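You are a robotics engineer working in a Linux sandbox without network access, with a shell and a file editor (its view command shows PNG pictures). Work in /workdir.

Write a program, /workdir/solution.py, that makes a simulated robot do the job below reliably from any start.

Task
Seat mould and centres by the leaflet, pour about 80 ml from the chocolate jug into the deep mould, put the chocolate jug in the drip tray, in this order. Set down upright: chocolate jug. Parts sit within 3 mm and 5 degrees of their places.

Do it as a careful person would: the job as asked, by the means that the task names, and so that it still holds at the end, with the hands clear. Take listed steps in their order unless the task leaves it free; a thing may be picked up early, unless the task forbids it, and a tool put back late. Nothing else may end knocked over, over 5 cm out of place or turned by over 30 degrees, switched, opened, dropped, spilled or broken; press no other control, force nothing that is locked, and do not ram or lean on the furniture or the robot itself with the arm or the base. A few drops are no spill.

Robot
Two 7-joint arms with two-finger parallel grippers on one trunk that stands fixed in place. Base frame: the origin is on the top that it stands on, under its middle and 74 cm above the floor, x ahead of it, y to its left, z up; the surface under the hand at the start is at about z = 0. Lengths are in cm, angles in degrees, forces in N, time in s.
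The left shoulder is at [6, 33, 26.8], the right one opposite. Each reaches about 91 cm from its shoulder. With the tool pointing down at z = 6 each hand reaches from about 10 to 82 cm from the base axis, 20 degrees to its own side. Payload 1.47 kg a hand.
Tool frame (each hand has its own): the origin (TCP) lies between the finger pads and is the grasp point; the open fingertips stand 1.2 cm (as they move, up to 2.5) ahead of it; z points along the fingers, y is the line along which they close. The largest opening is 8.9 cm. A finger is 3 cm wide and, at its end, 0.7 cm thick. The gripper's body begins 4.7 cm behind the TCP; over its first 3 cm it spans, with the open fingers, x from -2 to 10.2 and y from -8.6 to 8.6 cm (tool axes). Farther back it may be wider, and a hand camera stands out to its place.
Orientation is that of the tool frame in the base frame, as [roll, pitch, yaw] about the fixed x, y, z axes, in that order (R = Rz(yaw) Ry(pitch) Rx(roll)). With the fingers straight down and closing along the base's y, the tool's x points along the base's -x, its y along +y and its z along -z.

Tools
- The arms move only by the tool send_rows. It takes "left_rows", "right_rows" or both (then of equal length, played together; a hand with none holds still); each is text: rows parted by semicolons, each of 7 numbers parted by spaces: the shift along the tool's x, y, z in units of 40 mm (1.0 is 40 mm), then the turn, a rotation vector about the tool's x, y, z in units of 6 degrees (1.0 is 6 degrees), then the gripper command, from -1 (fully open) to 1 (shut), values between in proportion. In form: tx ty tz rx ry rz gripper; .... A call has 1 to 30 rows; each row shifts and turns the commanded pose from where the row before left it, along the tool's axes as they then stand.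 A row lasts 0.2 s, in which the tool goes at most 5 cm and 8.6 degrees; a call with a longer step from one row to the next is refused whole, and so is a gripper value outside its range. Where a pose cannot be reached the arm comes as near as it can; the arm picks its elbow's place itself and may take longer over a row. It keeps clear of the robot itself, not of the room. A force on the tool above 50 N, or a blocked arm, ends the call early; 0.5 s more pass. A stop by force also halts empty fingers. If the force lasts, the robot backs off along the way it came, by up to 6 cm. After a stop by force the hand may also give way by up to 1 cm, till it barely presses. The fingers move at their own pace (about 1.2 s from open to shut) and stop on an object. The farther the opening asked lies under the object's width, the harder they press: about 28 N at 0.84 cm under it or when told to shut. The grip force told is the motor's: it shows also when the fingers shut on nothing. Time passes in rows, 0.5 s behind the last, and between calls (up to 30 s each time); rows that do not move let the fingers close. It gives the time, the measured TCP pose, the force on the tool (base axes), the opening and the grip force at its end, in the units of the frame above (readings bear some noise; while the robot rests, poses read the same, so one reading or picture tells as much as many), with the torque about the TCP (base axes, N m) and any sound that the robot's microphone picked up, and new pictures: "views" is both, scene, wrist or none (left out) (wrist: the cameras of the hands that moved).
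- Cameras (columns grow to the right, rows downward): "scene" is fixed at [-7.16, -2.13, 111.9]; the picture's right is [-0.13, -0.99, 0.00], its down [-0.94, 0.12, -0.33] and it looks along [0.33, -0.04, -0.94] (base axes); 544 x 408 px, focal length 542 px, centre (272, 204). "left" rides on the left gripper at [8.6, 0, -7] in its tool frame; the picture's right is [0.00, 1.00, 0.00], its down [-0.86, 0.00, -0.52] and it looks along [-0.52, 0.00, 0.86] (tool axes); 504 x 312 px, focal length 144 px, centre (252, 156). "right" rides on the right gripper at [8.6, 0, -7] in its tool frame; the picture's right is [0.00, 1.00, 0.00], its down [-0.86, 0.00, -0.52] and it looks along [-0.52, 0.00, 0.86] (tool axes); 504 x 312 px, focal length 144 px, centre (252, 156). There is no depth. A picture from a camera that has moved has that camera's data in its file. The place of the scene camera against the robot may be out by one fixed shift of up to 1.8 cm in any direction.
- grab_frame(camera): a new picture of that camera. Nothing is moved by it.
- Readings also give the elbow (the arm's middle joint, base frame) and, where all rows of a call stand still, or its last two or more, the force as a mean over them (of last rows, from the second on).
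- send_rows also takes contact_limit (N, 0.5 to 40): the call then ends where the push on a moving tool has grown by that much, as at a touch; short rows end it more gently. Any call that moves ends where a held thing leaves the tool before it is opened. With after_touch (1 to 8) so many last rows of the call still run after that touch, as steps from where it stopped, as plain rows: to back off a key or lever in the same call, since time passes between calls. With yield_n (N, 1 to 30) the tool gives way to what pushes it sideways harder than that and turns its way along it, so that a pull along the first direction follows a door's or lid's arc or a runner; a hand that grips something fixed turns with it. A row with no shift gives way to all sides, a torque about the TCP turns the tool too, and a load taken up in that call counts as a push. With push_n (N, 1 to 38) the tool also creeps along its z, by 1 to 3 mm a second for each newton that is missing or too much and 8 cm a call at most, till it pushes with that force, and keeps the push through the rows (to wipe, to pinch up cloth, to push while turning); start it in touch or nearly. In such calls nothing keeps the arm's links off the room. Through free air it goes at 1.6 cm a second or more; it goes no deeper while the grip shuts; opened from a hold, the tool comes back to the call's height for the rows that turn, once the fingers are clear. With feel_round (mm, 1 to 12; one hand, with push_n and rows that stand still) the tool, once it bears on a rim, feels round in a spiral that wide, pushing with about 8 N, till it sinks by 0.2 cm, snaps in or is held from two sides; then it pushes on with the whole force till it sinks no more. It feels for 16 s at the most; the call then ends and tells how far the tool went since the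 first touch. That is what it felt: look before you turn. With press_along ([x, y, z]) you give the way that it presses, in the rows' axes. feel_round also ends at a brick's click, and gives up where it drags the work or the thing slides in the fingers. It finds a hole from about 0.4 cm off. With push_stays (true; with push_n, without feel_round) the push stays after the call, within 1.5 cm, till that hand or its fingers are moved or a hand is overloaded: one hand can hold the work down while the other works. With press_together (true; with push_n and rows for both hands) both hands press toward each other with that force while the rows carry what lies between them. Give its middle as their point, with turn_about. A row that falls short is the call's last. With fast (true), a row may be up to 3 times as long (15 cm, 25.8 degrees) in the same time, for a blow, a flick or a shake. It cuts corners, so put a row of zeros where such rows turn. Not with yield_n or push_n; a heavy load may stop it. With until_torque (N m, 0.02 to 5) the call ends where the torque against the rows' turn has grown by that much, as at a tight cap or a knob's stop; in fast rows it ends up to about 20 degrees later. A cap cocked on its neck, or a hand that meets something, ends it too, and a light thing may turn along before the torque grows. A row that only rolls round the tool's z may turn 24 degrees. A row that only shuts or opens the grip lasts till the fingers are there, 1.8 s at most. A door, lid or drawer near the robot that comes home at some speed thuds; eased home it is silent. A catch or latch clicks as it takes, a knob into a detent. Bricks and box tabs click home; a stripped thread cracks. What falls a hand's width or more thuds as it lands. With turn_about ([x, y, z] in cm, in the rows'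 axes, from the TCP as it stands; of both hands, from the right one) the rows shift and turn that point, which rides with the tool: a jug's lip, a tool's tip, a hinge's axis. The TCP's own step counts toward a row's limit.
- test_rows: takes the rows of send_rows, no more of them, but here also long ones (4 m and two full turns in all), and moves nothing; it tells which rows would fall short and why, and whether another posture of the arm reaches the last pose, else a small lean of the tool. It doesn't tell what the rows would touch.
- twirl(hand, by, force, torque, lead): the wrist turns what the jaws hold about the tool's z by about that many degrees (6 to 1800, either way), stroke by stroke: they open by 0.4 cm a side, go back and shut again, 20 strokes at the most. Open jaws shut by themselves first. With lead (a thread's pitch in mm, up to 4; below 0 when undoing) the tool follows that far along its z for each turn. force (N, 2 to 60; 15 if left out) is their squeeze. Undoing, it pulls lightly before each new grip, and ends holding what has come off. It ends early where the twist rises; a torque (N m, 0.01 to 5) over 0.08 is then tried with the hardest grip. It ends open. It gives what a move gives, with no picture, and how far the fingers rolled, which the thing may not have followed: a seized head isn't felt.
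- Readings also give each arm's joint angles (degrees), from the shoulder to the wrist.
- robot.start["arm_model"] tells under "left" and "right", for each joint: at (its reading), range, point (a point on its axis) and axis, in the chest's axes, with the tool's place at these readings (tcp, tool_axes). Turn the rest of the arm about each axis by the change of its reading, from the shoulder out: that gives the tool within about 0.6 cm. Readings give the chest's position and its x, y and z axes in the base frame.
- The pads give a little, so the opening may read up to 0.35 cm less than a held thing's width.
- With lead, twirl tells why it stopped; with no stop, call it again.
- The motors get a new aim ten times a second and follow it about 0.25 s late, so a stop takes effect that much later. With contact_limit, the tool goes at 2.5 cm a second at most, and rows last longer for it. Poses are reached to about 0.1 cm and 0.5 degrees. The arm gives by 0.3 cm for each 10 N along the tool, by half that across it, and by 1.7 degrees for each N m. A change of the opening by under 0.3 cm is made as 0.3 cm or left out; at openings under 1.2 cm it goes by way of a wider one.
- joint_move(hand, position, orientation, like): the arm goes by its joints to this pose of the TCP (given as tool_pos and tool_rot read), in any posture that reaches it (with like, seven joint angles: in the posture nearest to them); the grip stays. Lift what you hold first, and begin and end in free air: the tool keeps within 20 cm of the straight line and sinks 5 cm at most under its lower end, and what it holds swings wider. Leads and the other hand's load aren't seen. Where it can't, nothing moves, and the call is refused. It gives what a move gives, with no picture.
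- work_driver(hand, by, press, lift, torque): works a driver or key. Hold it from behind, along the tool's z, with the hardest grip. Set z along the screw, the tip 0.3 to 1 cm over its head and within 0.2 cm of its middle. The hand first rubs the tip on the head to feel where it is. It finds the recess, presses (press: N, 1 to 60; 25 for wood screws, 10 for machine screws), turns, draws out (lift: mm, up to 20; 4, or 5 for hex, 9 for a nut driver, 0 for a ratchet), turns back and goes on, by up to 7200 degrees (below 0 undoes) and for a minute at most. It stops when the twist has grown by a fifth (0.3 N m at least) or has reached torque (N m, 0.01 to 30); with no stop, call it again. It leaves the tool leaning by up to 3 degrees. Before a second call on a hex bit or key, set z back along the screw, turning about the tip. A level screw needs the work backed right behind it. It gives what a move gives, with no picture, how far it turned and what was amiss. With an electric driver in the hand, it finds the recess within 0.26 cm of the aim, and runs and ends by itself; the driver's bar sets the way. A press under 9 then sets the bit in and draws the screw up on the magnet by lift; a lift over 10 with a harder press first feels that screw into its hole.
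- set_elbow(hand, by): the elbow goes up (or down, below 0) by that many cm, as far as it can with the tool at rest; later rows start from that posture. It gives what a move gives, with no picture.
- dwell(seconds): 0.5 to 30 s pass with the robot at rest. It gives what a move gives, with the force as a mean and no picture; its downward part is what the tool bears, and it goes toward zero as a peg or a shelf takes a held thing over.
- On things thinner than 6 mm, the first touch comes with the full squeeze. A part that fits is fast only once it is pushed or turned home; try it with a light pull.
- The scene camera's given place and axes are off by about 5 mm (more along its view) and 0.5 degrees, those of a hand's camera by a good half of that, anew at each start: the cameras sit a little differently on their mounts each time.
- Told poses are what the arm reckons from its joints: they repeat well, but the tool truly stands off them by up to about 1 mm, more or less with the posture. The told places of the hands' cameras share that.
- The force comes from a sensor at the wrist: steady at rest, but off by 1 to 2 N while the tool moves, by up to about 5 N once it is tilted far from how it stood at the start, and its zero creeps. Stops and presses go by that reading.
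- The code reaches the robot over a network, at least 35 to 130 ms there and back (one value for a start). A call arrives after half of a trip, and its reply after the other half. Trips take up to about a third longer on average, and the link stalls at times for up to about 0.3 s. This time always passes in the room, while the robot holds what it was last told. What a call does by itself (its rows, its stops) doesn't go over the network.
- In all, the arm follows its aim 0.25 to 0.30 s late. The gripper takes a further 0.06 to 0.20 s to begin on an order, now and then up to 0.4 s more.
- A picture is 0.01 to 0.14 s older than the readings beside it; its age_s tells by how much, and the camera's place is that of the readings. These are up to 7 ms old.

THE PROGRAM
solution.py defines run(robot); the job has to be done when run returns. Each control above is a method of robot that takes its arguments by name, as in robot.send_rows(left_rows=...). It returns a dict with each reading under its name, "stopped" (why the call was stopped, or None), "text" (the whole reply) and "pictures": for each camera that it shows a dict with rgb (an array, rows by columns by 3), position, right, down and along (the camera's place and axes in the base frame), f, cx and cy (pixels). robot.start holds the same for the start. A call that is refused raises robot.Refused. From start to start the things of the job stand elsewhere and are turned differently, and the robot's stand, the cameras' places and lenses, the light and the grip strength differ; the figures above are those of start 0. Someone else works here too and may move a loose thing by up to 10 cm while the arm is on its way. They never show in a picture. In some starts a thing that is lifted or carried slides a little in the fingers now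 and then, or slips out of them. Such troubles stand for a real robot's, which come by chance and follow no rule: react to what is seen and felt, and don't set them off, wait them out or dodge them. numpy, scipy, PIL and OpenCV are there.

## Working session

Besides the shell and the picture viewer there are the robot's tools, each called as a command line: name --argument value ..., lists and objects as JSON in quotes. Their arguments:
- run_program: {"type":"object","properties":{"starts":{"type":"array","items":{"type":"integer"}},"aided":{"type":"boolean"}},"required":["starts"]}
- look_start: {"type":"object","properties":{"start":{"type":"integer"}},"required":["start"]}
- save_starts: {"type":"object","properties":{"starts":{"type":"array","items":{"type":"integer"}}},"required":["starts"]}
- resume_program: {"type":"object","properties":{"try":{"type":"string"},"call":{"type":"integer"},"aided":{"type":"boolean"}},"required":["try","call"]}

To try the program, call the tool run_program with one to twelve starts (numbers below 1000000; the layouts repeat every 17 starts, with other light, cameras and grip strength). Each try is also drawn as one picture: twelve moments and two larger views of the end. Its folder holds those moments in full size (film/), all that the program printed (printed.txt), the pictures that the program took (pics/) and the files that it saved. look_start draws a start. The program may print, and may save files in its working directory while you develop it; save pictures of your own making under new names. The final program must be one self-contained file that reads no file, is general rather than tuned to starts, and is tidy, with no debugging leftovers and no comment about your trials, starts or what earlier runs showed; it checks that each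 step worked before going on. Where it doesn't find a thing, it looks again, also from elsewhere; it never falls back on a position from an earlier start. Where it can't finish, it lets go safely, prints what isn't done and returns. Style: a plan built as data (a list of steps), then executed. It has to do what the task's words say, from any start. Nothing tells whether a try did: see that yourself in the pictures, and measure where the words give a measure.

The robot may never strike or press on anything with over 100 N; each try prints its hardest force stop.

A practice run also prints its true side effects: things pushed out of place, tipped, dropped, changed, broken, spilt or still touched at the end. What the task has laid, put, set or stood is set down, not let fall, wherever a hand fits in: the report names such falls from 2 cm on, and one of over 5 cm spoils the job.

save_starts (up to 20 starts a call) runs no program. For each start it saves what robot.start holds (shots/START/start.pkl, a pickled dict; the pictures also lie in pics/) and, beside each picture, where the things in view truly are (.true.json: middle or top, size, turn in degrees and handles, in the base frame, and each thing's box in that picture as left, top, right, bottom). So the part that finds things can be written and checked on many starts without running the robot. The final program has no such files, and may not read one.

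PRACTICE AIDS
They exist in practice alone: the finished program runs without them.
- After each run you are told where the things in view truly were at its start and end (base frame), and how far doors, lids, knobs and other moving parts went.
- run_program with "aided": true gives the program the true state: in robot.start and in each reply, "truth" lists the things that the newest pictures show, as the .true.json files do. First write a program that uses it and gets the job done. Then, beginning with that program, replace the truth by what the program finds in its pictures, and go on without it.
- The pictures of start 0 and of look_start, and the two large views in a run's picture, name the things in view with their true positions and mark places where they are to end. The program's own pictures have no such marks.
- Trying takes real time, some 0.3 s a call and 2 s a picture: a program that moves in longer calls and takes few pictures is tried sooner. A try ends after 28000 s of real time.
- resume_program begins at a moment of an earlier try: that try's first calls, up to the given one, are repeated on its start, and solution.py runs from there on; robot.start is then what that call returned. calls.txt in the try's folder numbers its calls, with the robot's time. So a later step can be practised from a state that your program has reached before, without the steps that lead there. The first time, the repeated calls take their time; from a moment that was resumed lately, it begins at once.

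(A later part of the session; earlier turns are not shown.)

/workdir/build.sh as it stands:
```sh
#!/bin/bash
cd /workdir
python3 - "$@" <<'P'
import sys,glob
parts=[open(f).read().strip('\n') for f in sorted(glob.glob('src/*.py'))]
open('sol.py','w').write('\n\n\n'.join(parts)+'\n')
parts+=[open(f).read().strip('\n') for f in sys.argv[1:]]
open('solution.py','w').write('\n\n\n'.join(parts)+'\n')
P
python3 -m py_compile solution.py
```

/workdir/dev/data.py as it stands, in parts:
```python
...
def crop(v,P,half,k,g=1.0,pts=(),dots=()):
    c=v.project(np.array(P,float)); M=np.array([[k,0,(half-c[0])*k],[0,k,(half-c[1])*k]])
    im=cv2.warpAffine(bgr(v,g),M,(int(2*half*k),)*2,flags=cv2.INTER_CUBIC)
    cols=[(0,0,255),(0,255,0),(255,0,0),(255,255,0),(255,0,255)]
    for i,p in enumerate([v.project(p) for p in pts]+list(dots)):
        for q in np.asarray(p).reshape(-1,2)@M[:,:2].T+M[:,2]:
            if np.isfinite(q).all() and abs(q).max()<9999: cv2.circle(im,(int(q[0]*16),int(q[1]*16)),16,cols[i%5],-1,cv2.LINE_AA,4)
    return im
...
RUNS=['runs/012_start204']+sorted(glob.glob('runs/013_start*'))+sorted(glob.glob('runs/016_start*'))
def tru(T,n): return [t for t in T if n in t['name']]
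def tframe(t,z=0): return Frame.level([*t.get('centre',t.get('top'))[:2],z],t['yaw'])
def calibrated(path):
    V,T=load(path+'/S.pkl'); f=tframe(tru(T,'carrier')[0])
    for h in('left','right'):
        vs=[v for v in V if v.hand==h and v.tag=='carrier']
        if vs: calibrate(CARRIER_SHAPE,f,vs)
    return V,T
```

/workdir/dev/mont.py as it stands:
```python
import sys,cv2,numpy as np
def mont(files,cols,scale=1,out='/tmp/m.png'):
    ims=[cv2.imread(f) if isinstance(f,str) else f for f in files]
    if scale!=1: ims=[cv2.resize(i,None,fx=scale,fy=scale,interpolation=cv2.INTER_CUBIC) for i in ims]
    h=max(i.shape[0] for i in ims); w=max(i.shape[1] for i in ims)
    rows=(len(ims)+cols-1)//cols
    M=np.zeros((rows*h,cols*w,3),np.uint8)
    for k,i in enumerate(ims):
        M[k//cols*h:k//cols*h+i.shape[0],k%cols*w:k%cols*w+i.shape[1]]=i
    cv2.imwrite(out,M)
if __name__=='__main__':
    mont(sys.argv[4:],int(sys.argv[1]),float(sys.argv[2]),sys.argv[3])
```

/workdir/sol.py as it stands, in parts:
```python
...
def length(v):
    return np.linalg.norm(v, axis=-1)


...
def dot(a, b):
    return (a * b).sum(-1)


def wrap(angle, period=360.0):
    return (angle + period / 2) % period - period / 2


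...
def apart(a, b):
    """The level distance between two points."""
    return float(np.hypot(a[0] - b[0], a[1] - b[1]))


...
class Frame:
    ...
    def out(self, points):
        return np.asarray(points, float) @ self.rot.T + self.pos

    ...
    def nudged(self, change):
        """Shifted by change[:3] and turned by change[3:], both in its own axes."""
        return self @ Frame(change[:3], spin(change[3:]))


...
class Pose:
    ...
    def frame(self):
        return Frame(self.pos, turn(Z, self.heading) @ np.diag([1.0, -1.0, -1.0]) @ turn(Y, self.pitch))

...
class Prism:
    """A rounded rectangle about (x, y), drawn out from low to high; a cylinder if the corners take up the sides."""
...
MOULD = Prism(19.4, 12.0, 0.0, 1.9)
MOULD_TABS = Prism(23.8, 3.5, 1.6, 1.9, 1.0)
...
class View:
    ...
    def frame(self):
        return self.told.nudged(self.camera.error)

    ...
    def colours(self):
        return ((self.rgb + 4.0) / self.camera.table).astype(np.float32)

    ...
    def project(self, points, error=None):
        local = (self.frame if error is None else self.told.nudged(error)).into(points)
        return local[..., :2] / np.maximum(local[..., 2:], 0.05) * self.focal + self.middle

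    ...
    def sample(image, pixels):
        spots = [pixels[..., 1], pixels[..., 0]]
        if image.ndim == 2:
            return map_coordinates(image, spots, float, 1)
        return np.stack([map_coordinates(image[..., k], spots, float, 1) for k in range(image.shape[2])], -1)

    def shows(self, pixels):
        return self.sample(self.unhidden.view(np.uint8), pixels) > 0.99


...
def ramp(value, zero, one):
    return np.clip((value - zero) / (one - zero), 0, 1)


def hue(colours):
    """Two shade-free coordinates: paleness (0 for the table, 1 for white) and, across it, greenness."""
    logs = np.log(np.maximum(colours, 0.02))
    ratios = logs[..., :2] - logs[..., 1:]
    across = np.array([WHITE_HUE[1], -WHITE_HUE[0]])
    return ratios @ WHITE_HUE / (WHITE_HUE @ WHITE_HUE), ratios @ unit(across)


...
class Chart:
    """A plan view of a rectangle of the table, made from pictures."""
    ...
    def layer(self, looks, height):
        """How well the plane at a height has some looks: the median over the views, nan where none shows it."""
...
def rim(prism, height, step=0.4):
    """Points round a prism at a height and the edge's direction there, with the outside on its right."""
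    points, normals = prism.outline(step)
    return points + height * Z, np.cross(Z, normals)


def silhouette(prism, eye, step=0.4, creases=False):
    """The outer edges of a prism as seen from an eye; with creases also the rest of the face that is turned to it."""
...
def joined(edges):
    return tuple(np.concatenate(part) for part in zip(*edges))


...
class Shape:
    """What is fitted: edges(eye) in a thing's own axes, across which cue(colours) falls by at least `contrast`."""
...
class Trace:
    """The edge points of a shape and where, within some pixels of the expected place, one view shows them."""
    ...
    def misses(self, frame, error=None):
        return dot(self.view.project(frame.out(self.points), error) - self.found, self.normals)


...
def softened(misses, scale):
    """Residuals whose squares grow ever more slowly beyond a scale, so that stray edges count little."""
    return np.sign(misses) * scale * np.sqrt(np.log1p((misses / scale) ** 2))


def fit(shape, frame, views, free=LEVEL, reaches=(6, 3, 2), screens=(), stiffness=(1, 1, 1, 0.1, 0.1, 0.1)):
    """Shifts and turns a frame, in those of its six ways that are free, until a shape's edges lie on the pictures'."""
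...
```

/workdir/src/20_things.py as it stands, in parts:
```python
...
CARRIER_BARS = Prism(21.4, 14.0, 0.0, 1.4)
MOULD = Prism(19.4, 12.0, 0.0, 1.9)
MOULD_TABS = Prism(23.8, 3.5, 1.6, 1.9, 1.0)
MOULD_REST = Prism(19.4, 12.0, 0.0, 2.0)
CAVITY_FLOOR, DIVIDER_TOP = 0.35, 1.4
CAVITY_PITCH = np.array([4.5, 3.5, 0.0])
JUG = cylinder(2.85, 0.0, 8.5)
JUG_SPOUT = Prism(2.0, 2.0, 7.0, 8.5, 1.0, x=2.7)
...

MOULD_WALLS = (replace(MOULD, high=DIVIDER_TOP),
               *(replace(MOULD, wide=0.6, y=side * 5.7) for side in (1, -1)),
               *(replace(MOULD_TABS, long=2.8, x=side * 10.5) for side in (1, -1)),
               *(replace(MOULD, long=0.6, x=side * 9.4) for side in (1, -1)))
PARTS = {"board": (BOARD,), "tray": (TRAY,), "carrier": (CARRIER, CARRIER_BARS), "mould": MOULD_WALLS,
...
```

```bash
cd /workdir && cat > /tmp/a.py <<'P'
from data import *
ims=[]
for r in RUNS[:6]:
    V,T=calibrated(r); t=tru(T,'mould')[0]; f=tframe(t,2.0)
    for v in [v for v in V if v.tag=='mould'][:1+(len(ims)%2)][-1:]:
        ims.append(crop(v,f.pos+2*Z,100,3.1,0.6,[f.out(rim(MOULD,1.9,1.5)[0]),f.out(rim(MOULD_TABS,1.9,1.0)[0])]))
mont(ims,3,1,'/tmp/m.png')
P
./py /tmp/a.py
```

```text
(no output)
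```

View /tmp/m.png

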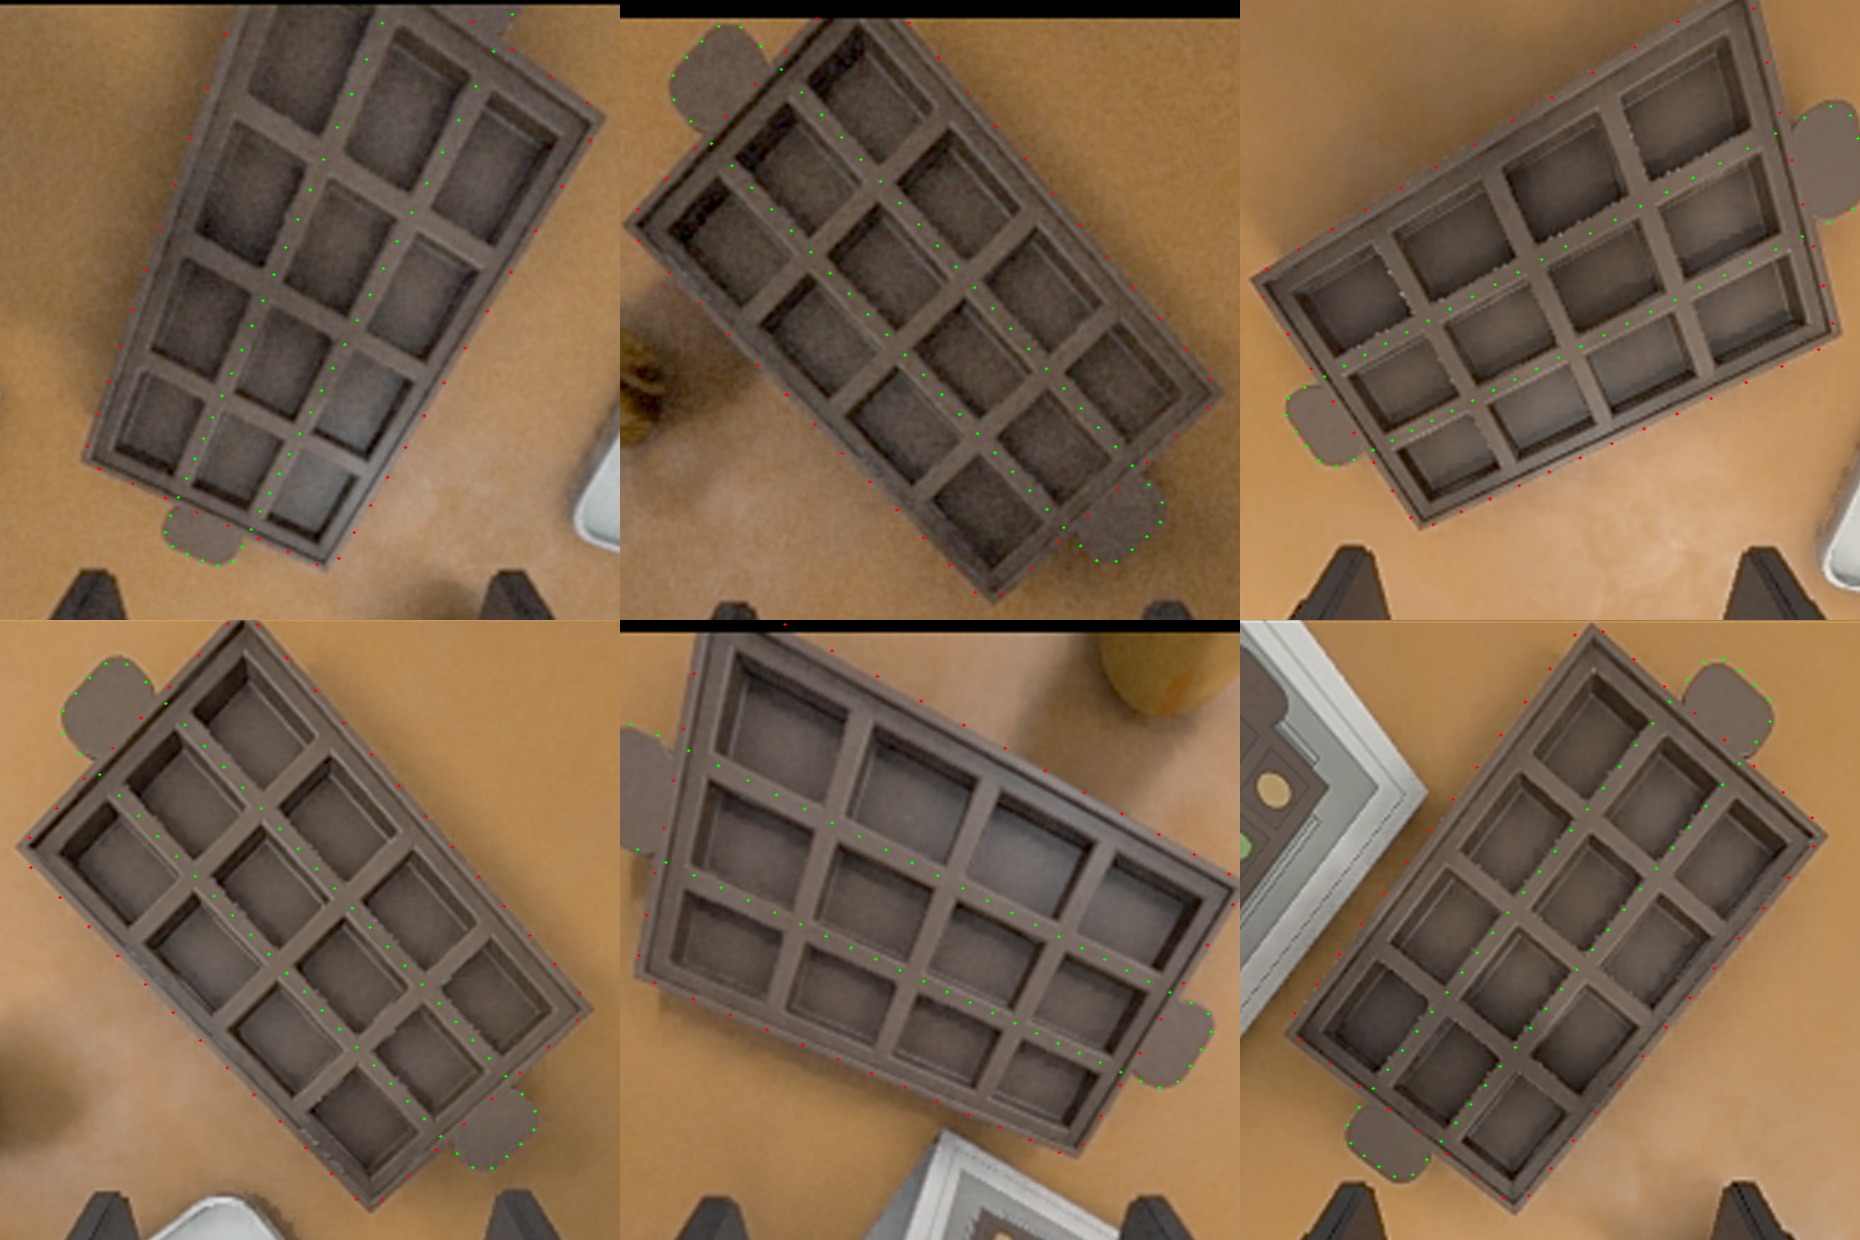

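```bash
cd /workdir && cat > /tmp/a.py <<'P'
from data import *
def darkness(c): return -np.sqrt(c[...,0])
def shape(L,W): return Shape(lambda eye: silhouette(Prism(L,W,0,1.9),eye,0.5),darkness,0.1)
D=[]
for r in RUNS:
    V,T=calibrated(r); t=tru(T,'mould')[0]; f=tframe(t,2.0); vs=[v for v in V if v.tag=='mould']
    F=fit(shape(19.6,11.7),f,vs); 
    o=[]
    for v in vs:
        tr=Trace(v,shape(19.6,11.7),F.frame,2); m=-tr.misses(F.frame); p=tr.points
        sc=np.linalg.norm(F.frame.out(p)-v.frame.pos,axis=1)/v.focal*0.9
        o+=[np.median((m*sc)[(abs(p[:,0])>9.79)&(abs(p[:,1])>2.2)]),np.median((m*sc)[abs(p[:,1])>5.84])]
        D.append((v,F.frame))
    print(r[-3:],(F.frame.pos-f.pos),round(wrap(F.frame.yaw-f.yaw),2),round(F.support,2),F.count,np.array(o))
xs,ys=np.arange(-13,13.001,0.025),np.arange(-7,7.001,0.025)
ims=[]
for z in(1.4,1.9):
    P=np.stack(np.meshgrid(xs,ys,[z]),-1)[:,:,0]; A=[]
    for v,f in D:
        px=v.project(f.out(P)); im=v.sample(v.colours[...,0],px); ok=v.shows(px)
        im=np.where(ok,im/np.median(im[100:-100,200:-200]),np.nan); A+=[im,im[::-1,::-1]]
    M=np.nanmean(A,0); ims.append(cv2.cvtColor(np.clip(M*120,0,255).astype(np.uint8),cv2.COLOR_GRAY2BGR))
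    if z==1.4:
        px=M[abs(ys)<0.8].mean(0); py=M[:,(abs(xs)>1.2)&(abs(xs)<3.3)].mean(1)
        for n,p,a in(('x',px,xs),('y',py,ys)):
            g=np.gradient(p); print(n,[(round(a[i],2),round(g[i]*40,1)) for i in range(1,len(g)-1) if a[i]>=0 and abs(g[i])>0.01 and abs(g[i])>=abs(g[i-1]) and abs(g[i])>abs(g[i+1])])
mont(ims,1,1,'/tmp/m.png')
P
./py /tmp/a.py | sed 's/np.float64//g'
```

```text
204 [ 0.01 -0.19  0.  ] -1.8 0.66 226 [-0.05 -0.04 -0.12 -0.05]
205 [ 0.02 -0.28  0.  ] -0.72 0.6 227 [-0.05 -0.07 -0.14 -0.04]
206 [-0.16 -0.09  0.  ] 0.28 0.66 238 [ 0.01 -0.05  0.04 -0.03]
207 [-0.11 -0.27  0.  ] -0.35 0.72 230 [ 0.02 -0.03 -0.06 -0.02]
209 [0.11 0.01 0.  ] -0.71 0.59 228 [-0.04 -0.07 -0.   -0.07]
212 [-0.14 -0.31  0.  ] -0.2 0.78 243 [ 0.   -0.01 -0.03 -0.02]
214 [-0.04 -0.26  0.  ] -0.6 0.54 231 [ 0.06 -0.03 -0.17  0.01]
226 [-0.01  0.17  0.  ] 0.33 0.62 230 [-0.01 -0.03 -0.01  0.04]
229 [-0.04 -0.2   0.  ] -0.35 0.72 235 [-0.03 -0.02 -0.09 -0.08]
x [((0.35), (-1.1)), ((0.6), (-0.4)), ((4.28), (1.6)), ((4.5), (1.1)), ((5.0), (-1.1)), ((5.25), (-0.6)), ((8.2), (-0.5)), ((8.43), (-0.8)), ((8.7), (0.7)), ((8.9), (1.3)), ((9.13), (0.7)), ((9.55), (-0.6)), ((9.75), (0.9)), ((10.08), (0.9)), ((12.28), (2.7)), ((12.63), (1.5))]
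y [((0.78), (-0.4)), ((1.35), (1.7)), ((1.58), (1.2)), ((2.25), (-1.4)), ((2.75), (0.4)), ((4.15), (-0.5)), ((4.55), (-0.6)), ((5.03), (1.6)), ((5.2), (1.2)), ((5.48), (-1.0)), ((5.73), (1.0)), ((6.0), (2.4)), ((6.33), (0.5))]
```

View /tmp/m.png

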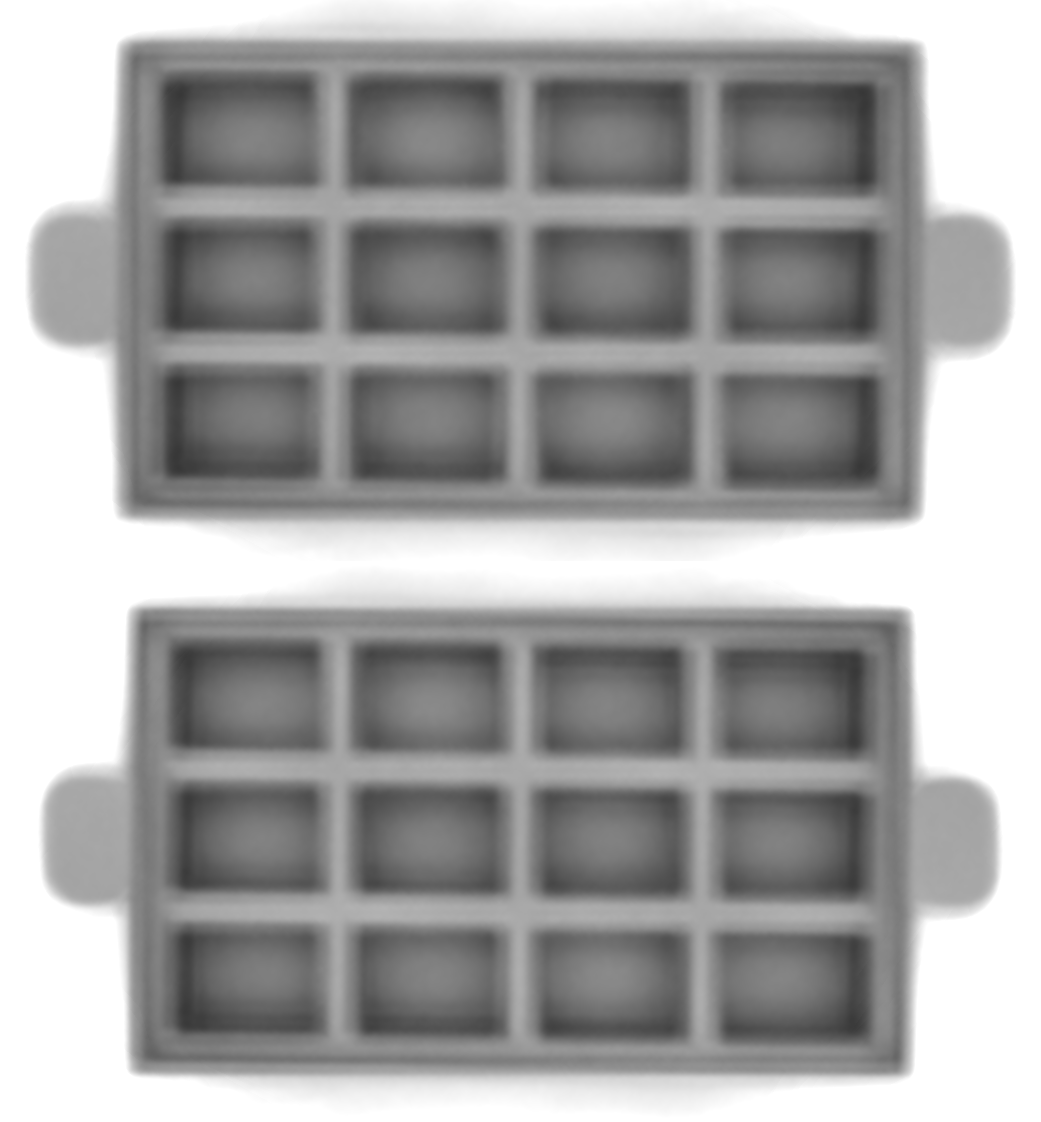

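```bash
cd /workdir && cat > /tmp/a.py <<'P'
from data import *
def darkness(c): return -np.sqrt(c[...,0])
def shape(L,W): return Shape(lambda eye: silhouette(Prism(L,W,0,1.9),eye,0.5),darkness,0.1)
ims=[]
for r in RUNS[:2]:
    V,T=calibrated(r); t=tru(T,'mould')[0]; f=tframe(t,2.0); vs=[v for v in V if v.tag=='mould']
    F=fit(shape(19.6,11.7),f,vs); 
    for v in vs:
        tr=Trace(v,shape(19.6,11.7),F.frame,3)
        ims.append(crop(v,f.pos+2*Z,105,3.4,0.6,[F.frame.out(tr.points)],[tr.found[tr.weights>.5],tr.found[tr.weights<=.5]]))
mont(ims,2,1,'/tmp/m.png')
P
./py /tmp/a.py | sed 's/np.float64//g'
```

```text
(no output)
```

View /tmp/m.png

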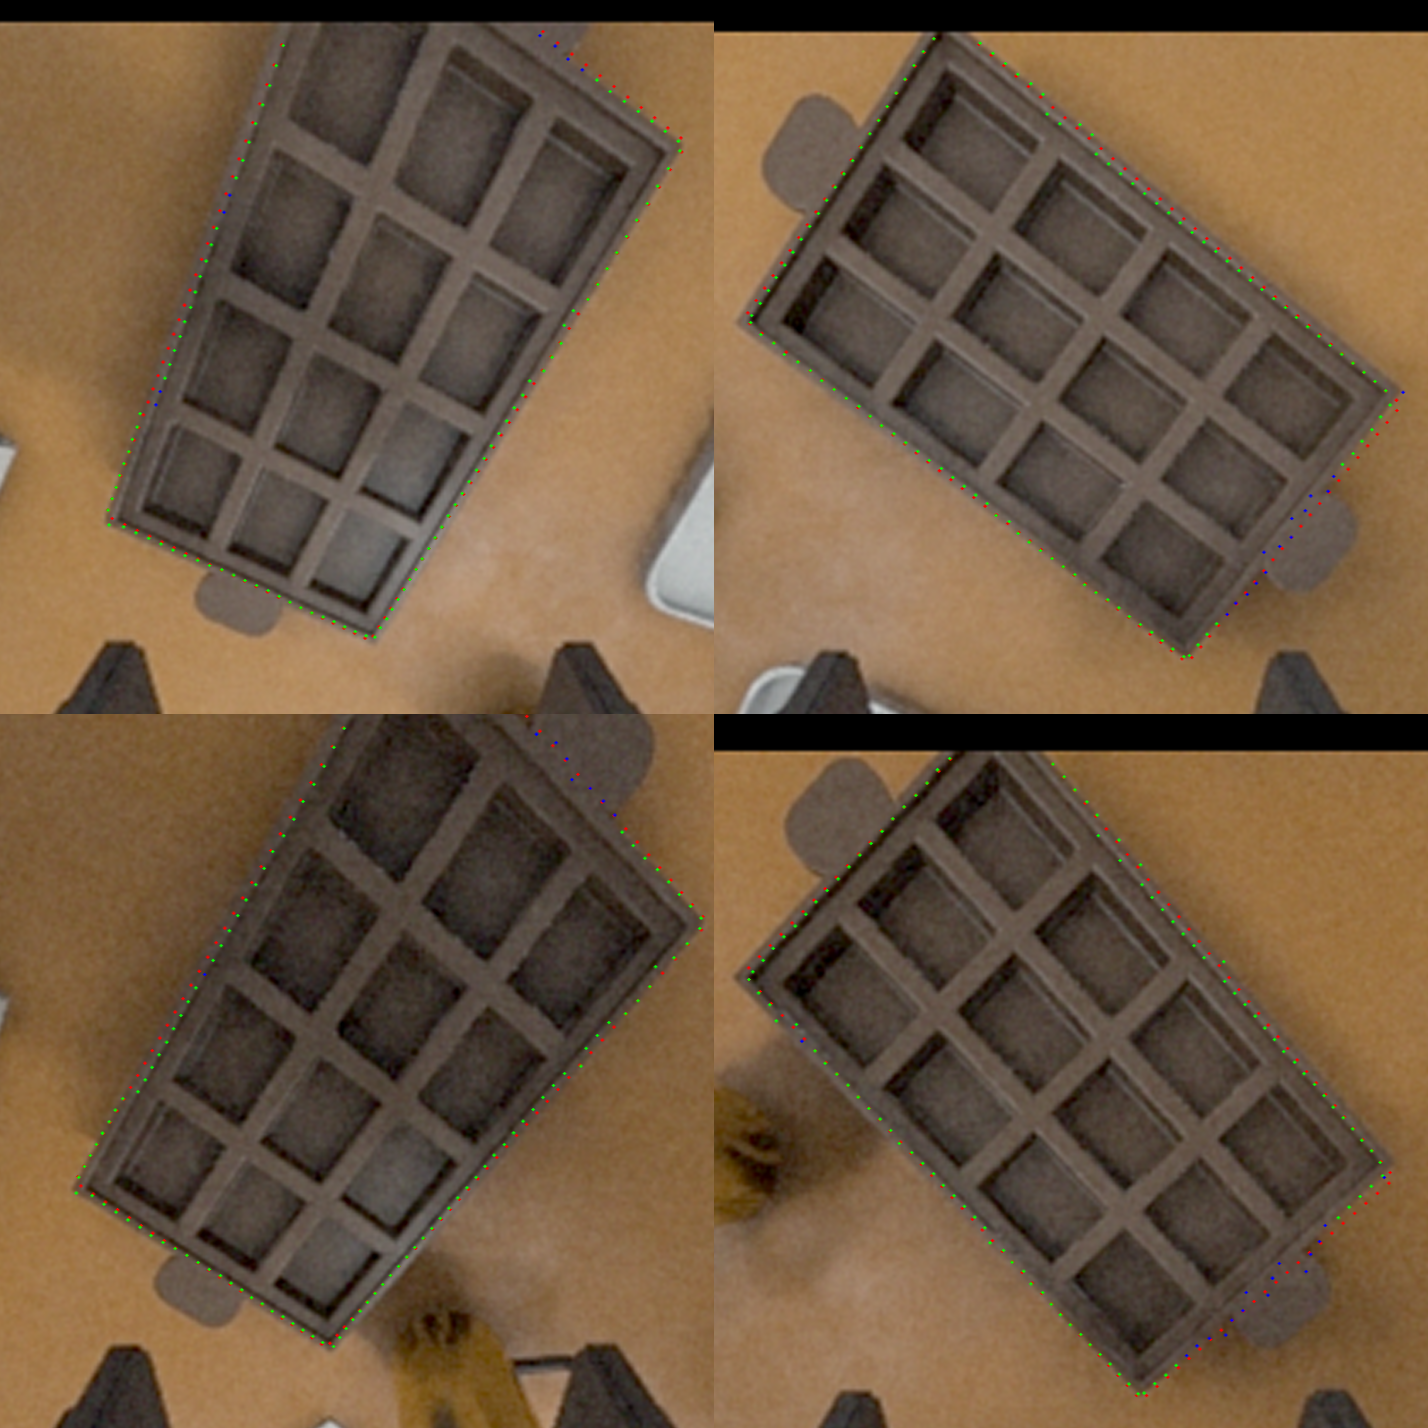

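```bash
cd /workdir && cat > /tmp/a.py <<'P'
from data import *
def darkness(c): return -np.log(c[...,0]+c[...,1]+0.1)
def outline(L,W,h): 
    def e(eye):
        p,d=rim(Prism(L,W,0,h),h,0.5); k=abs(p[:,1])>2.2; return p[k],d[k]
    return Shape(e,greyness,0.15)
def cav(px,py,l,w,h,n=None):
    E=joined([rim(Prism(l,w,0,h,0,x*px,y*py),h,0.7) for x in(-1.5,-.5,.5,1.5) for y in(-1,0,1)])
    return Shape(lambda eye:E,darkness,0.2)
D=[]
for r in RUNS:
    V,T=calibrated(r); t=tru(T,'mould')[0]; f=tframe(t,2.0); vs=[v for v in V if v.tag=='mould']
    F=fit(outline(19.7,11.8,1.9),f,vs); G=fit(cav(4.55,3.55,3.8,2.8,1.4),f,vs)
    print(r[-3:],*[((F.frame.pos-f.pos)[:2],round(wrap(F.frame.yaw-f.yaw),2),round(F.support,2),F.count) for F in(F,G)])
    D.append((vs,G.frame))
def joint(make,p0):
    p=np.array(p0); fr=[f for vs,f in D]; W=np.eye(6)[[0,1,5]]
    for it in range(3):
        TR=[[Trace(v,make(*p),f,2) for v in vs] for (vs,_),f in zip(D,fr)]
        base=make(*p).edges(None)[0]
        idx=[[np.array([np.argmin(length(base-q)) for q in t.points]) for t in ts] for ts in TR]
        def res(x):
            P=make(*x[:len(p)]).edges(None)[0]; o=[]
            for k,ts in enumerate(TR):
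                f=fr[k].nudged(x[len(p)+3*k:][:3]@W)
                for t,i in zip(ts,idx[k]): o.append(t.weights*softened(dot(t.view.project(f.out(P[i]))-t.found,t.normals),0.5))
            return np.concatenate(o)
        x=least_squares(res,np.r_[p,np.zeros(3*len(D))],method='lm',xtol=1e-4).x
        p=x[:len(p)]; fr=[f.nudged(x[len(p)+3*k:][:3]@W) for k,f in enumerate(fr)]
        print(np.round(p,3))
np.set_printoptions(precision=3)
joint(cav,(4.55,3.55,3.8,2.8,1.4)); joint(outline,(19.6,11.9,1.9))
P
./py /tmp/a.py | sed 's/np.float64//g'
```

```text
204 (array([-0.02,  0.2 ]), -0.47, (0.65), 201) (array([0.03, 0.08]), -0.72, (0.71), 426)
205 (array([-0.03,  0.11]), 0.59, (0.68), 198) (array([ 0.04, -0.01]), 0.54, (0.72), 430)
206 (array([0.12, 0.05]), 0.64, (0.59), 207) (array([ 0.05, -0.1 ]), 0.35, (0.65), 432)
207 (array([-0.  ,  0.18]), -0.21, (0.75), 202) (array([0.05, 0.01]), -0.37, (0.69), 428)
209 (array([-0.19,  0.04]), 0.59, (0.8), 202) (array([-0.04,  0.07]), 0.49, (0.68), 432)
212 (array([-0.33, -0.08]), -0.51, (0.78), 217) (array([-0.18, -0.12]), -0.27, (0.76), 432)
214 (array([-0.21,  0.13]), -0.65, (0.65), 203) (array([-0.05,  0.03]), 0.08, (0.79), 432)
226 (array([-0.2 ,  0.03]), 0.36, (0.77), 203) (array([-0.04,  0.04]), 0.31, (0.74), 432)
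229 (array([-0.22, -0.  ]), -0.42, (0.71), 209) (array([-0.07, -0.03]), -0.3, (0.76), 432)
[4.626 3.629 3.831 2.815 1.503]
[4.626 3.629 3.83  2.814 1.506]
[4.626 3.629 3.83  2.814 1.507]
[20.069 12.191  1.587]
[20.024 12.245  1.636]
[19.954 12.224  1.701]
```

```bash
cd /workdir && python3 - <<'P'
s=open('src/20_things.py').read()
s=s.replace("MOULD = Prism(19.4, 12.0, 0.0, 1.9)","MOULD = Prism(19.8, 12.0, 0.0, 1.9)")
s=s.replace("""CAVITY_FLOOR, DIVIDER_TOP = 0.35, 1.4
CAVITY_PITCH = np.array([4.5, 3.5, 0.0])
""","""CAVITY = Prism(3.8, 2.8, 0.35, 1.5)
CAVITIES = {(row, column): replace(CAVITY, x=4.6 * (column - 1.5), y=3.6 * (1 - row))
            for row in range(3) for column in range(4)}
""")
s=s.replace("high=DIVIDER_TOP","high=CAVITY.high").replace("replace(MOULD, wide=0.6, y=side * 5.7)","replace(MOULD, wide=0.4, y=side * 5.8)").replace("replace(MOULD, long=0.6, x=side * 9.4)","replace(MOULD, long=0.4, x=side * 9.7)").replace("long=2.8, x=side * 10.5","long=2.4, x=side * 10.7")
open('src/20_things.py','w').write(s)
P
./build.sh dev/collect.py
cat > /tmp/a.py <<'P'
from data import *
ims=[]
for r in RUNS[:7]:
    V,T=calibrated(r)
    cs=tru(T,'centre'); 
    for v in V:
        if v.tag.split()[0] in('top','hover','low'):
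            aim=v.tool.out([0,0,7]) if v.tag[0]!='t' else v.frame.pos
            t=min(tru(v.truth,'centre'),key=lambda t:apart(t['centre'],aim))
            if t['tilt'] or 'bisc' in t['name']:
                im=crop(v,t['centre'],26,3,0.7); cv2.putText(im,f"{r[-3:]} {v.tag} {t['tilt']}",(2,12),0,0.4,(255,255,255),1); ims.append(im)
print(len(ims))
mont(ims[:72],12,1,'/tmp/m.png')
P
./py /tmp/a.py | sed 's/np.float64//g'
```

```text
84
```

View /tmp/m.png

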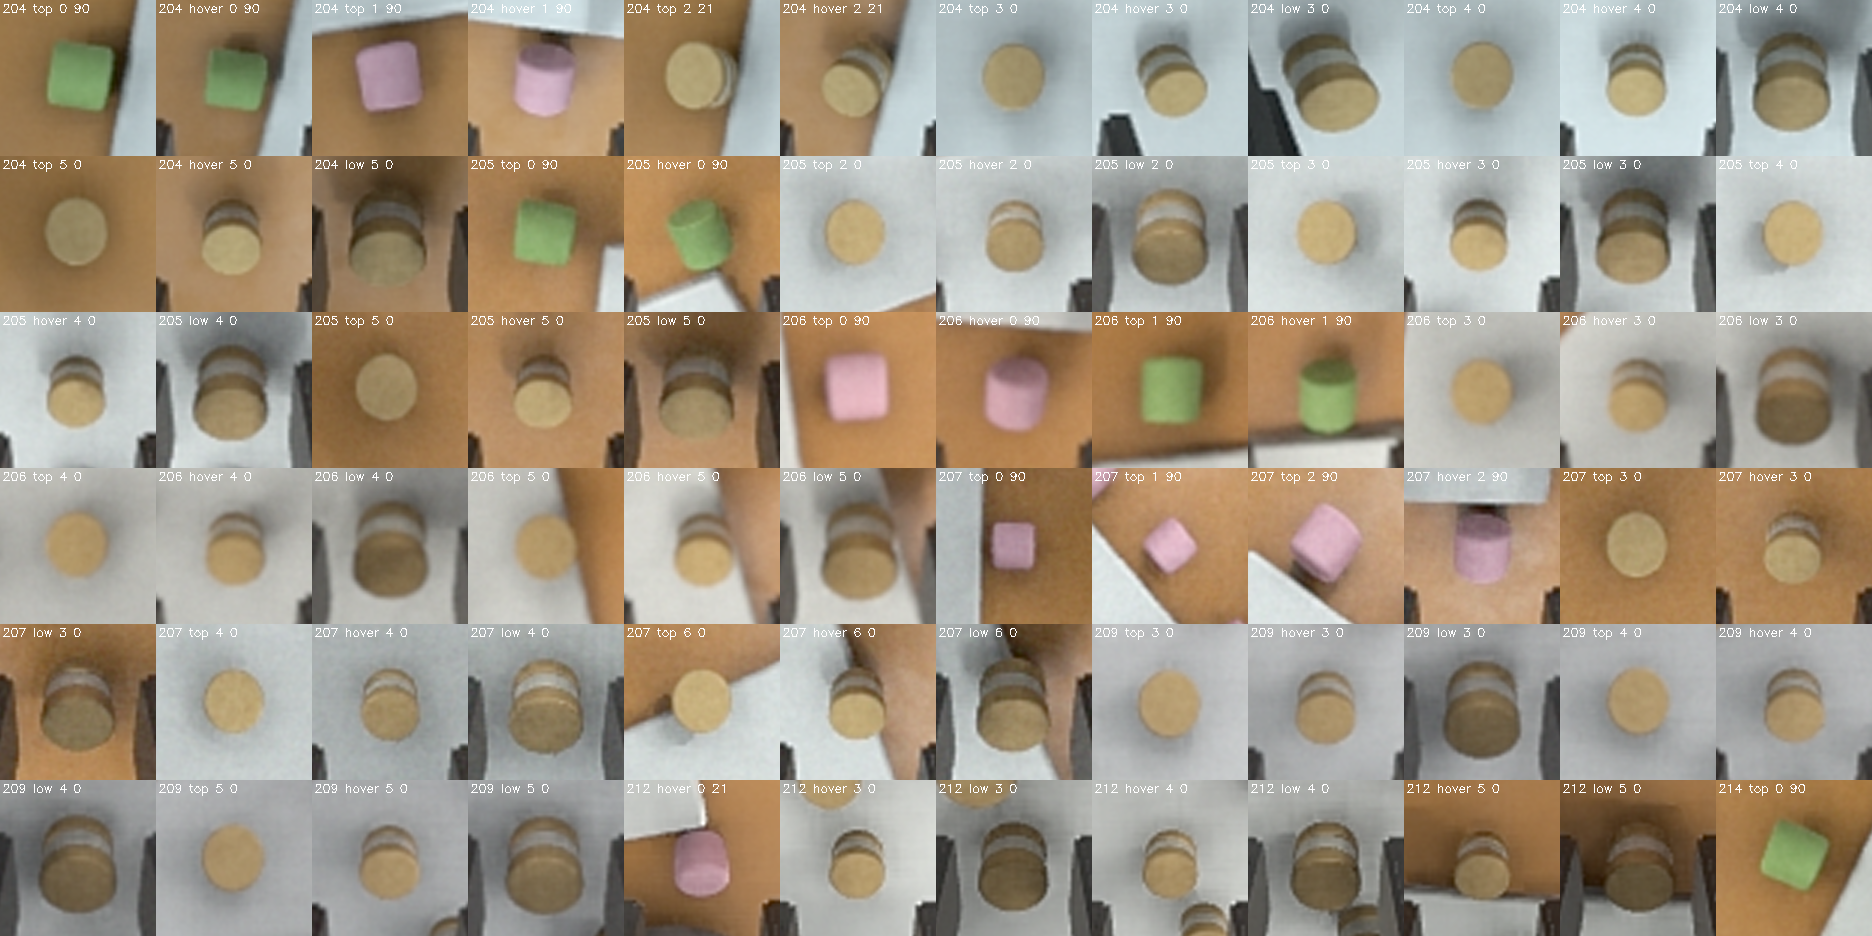

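```bash
cd /workdir && cat > /tmp/a.py <<'P'
from data import *
ims=[]
def yellow(c): return 1 - c @ (0.735, 0.0, 0.265) / c[..., 1]
for r in RUNS:
    V,T=calibrated(r)
    o=[]
    for v in V:
        if v.tag in('survey','carrier','board'):
            for t in tru(v.truth or [],'bisc'):
                p=v.project(np.array(t['centre'])+Z)
                if v.shows(p[None])[0] and length(v.frame.pos-t['centre'])<65:
                    c=np.mean([v.sample(v.colours,(p+d)[None])[0] for d in[(0,0),(.7,0),(-.7,0),(0,.7),(0,-.7)]],0); o.append([*c,*hue(c),yellow(c)])
    o=np.array(o); print(r[-3:],len(o),np.percentile(o,10,0),np.median(o,0),np.percentile(o,90,0))
    vs=[v for v in V if v.tag in('survey','carrier')]
    C=Chart(vs,(-5,-55),(75,60),0.4)
    L=C.layer(lambda c:ramp(yellow(cv2.GaussianBlur(c,(0,0),0.8)),-0.1,0.2),2.2); M=C.layer(tan,2.2)
    im=np.nan_to_num(np.dstack([L,L,L]))*255; im=im.astype(np.uint8).copy()
    for t in tru(T,'bisc'): cv2.circle(im,(int((t['centre'][1]+55)/.4),int((t['centre'][0]+5)/.4)),7,(0,0,255),1)
    ims.append(im[::-1,::-1])
mont(ims,3,2,'/tmp/m.png')
P
./py /tmp/a.py | sed 's/np.float64//g'
```

```text
204 33 [1.09 1.38 1.8  0.4  0.04 0.07] [1.2  1.56 2.06 0.45 0.06 0.08] [1.33 1.71 2.29 0.48 0.07 0.08]
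205 39 [1.03 1.34 1.78 0.42 0.05 0.07] [1.17 1.52 1.97 0.43 0.06 0.08] [1.31 1.7  2.24 0.48 0.08 0.09]
206 36 [0.93 1.2  1.64 0.42 0.   0.04] [1.1  1.4  1.91 0.46 0.04 0.07] [1.18 1.51 2.09 0.59 0.05 0.07]
207 35 [1.1  1.43 1.87 0.43 0.03 0.06] [1.2  1.55 2.13 0.47 0.05 0.08] [1.31 1.7  2.4  0.5  0.07 0.08]
209 30 [0.98 1.26 1.71 0.39 0.03 0.06] [1.09 1.41 1.87 0.44 0.05 0.07] [1.21 1.54 2.01 0.49 0.07 0.09]
212 28 [0.94 1.2  1.48 0.32 0.03 0.06] [1.05 1.33 1.68 0.4  0.07 0.08] [1.17 1.52 2.1  0.5  0.09 0.1 ]
214 35 [0.95 1.21 1.67 0.44 0.03 0.06] [1.16 1.47 2.01 0.46 0.04 0.07] [1.23 1.59 2.15 0.51 0.06 0.08]
226 34 [1.06 1.35 1.73 0.35 0.02 0.05] [1.18 1.51 2.   0.43 0.06 0.08] [1.3  1.67 2.25 0.56 0.09 0.1 ]
229 27 [0.94 1.19 1.48 0.32 0.04 0.07] [1.02 1.3  1.67 0.42 0.07 0.08] [1.13 1.45 1.91 0.45 0.1  0.1 ]
```

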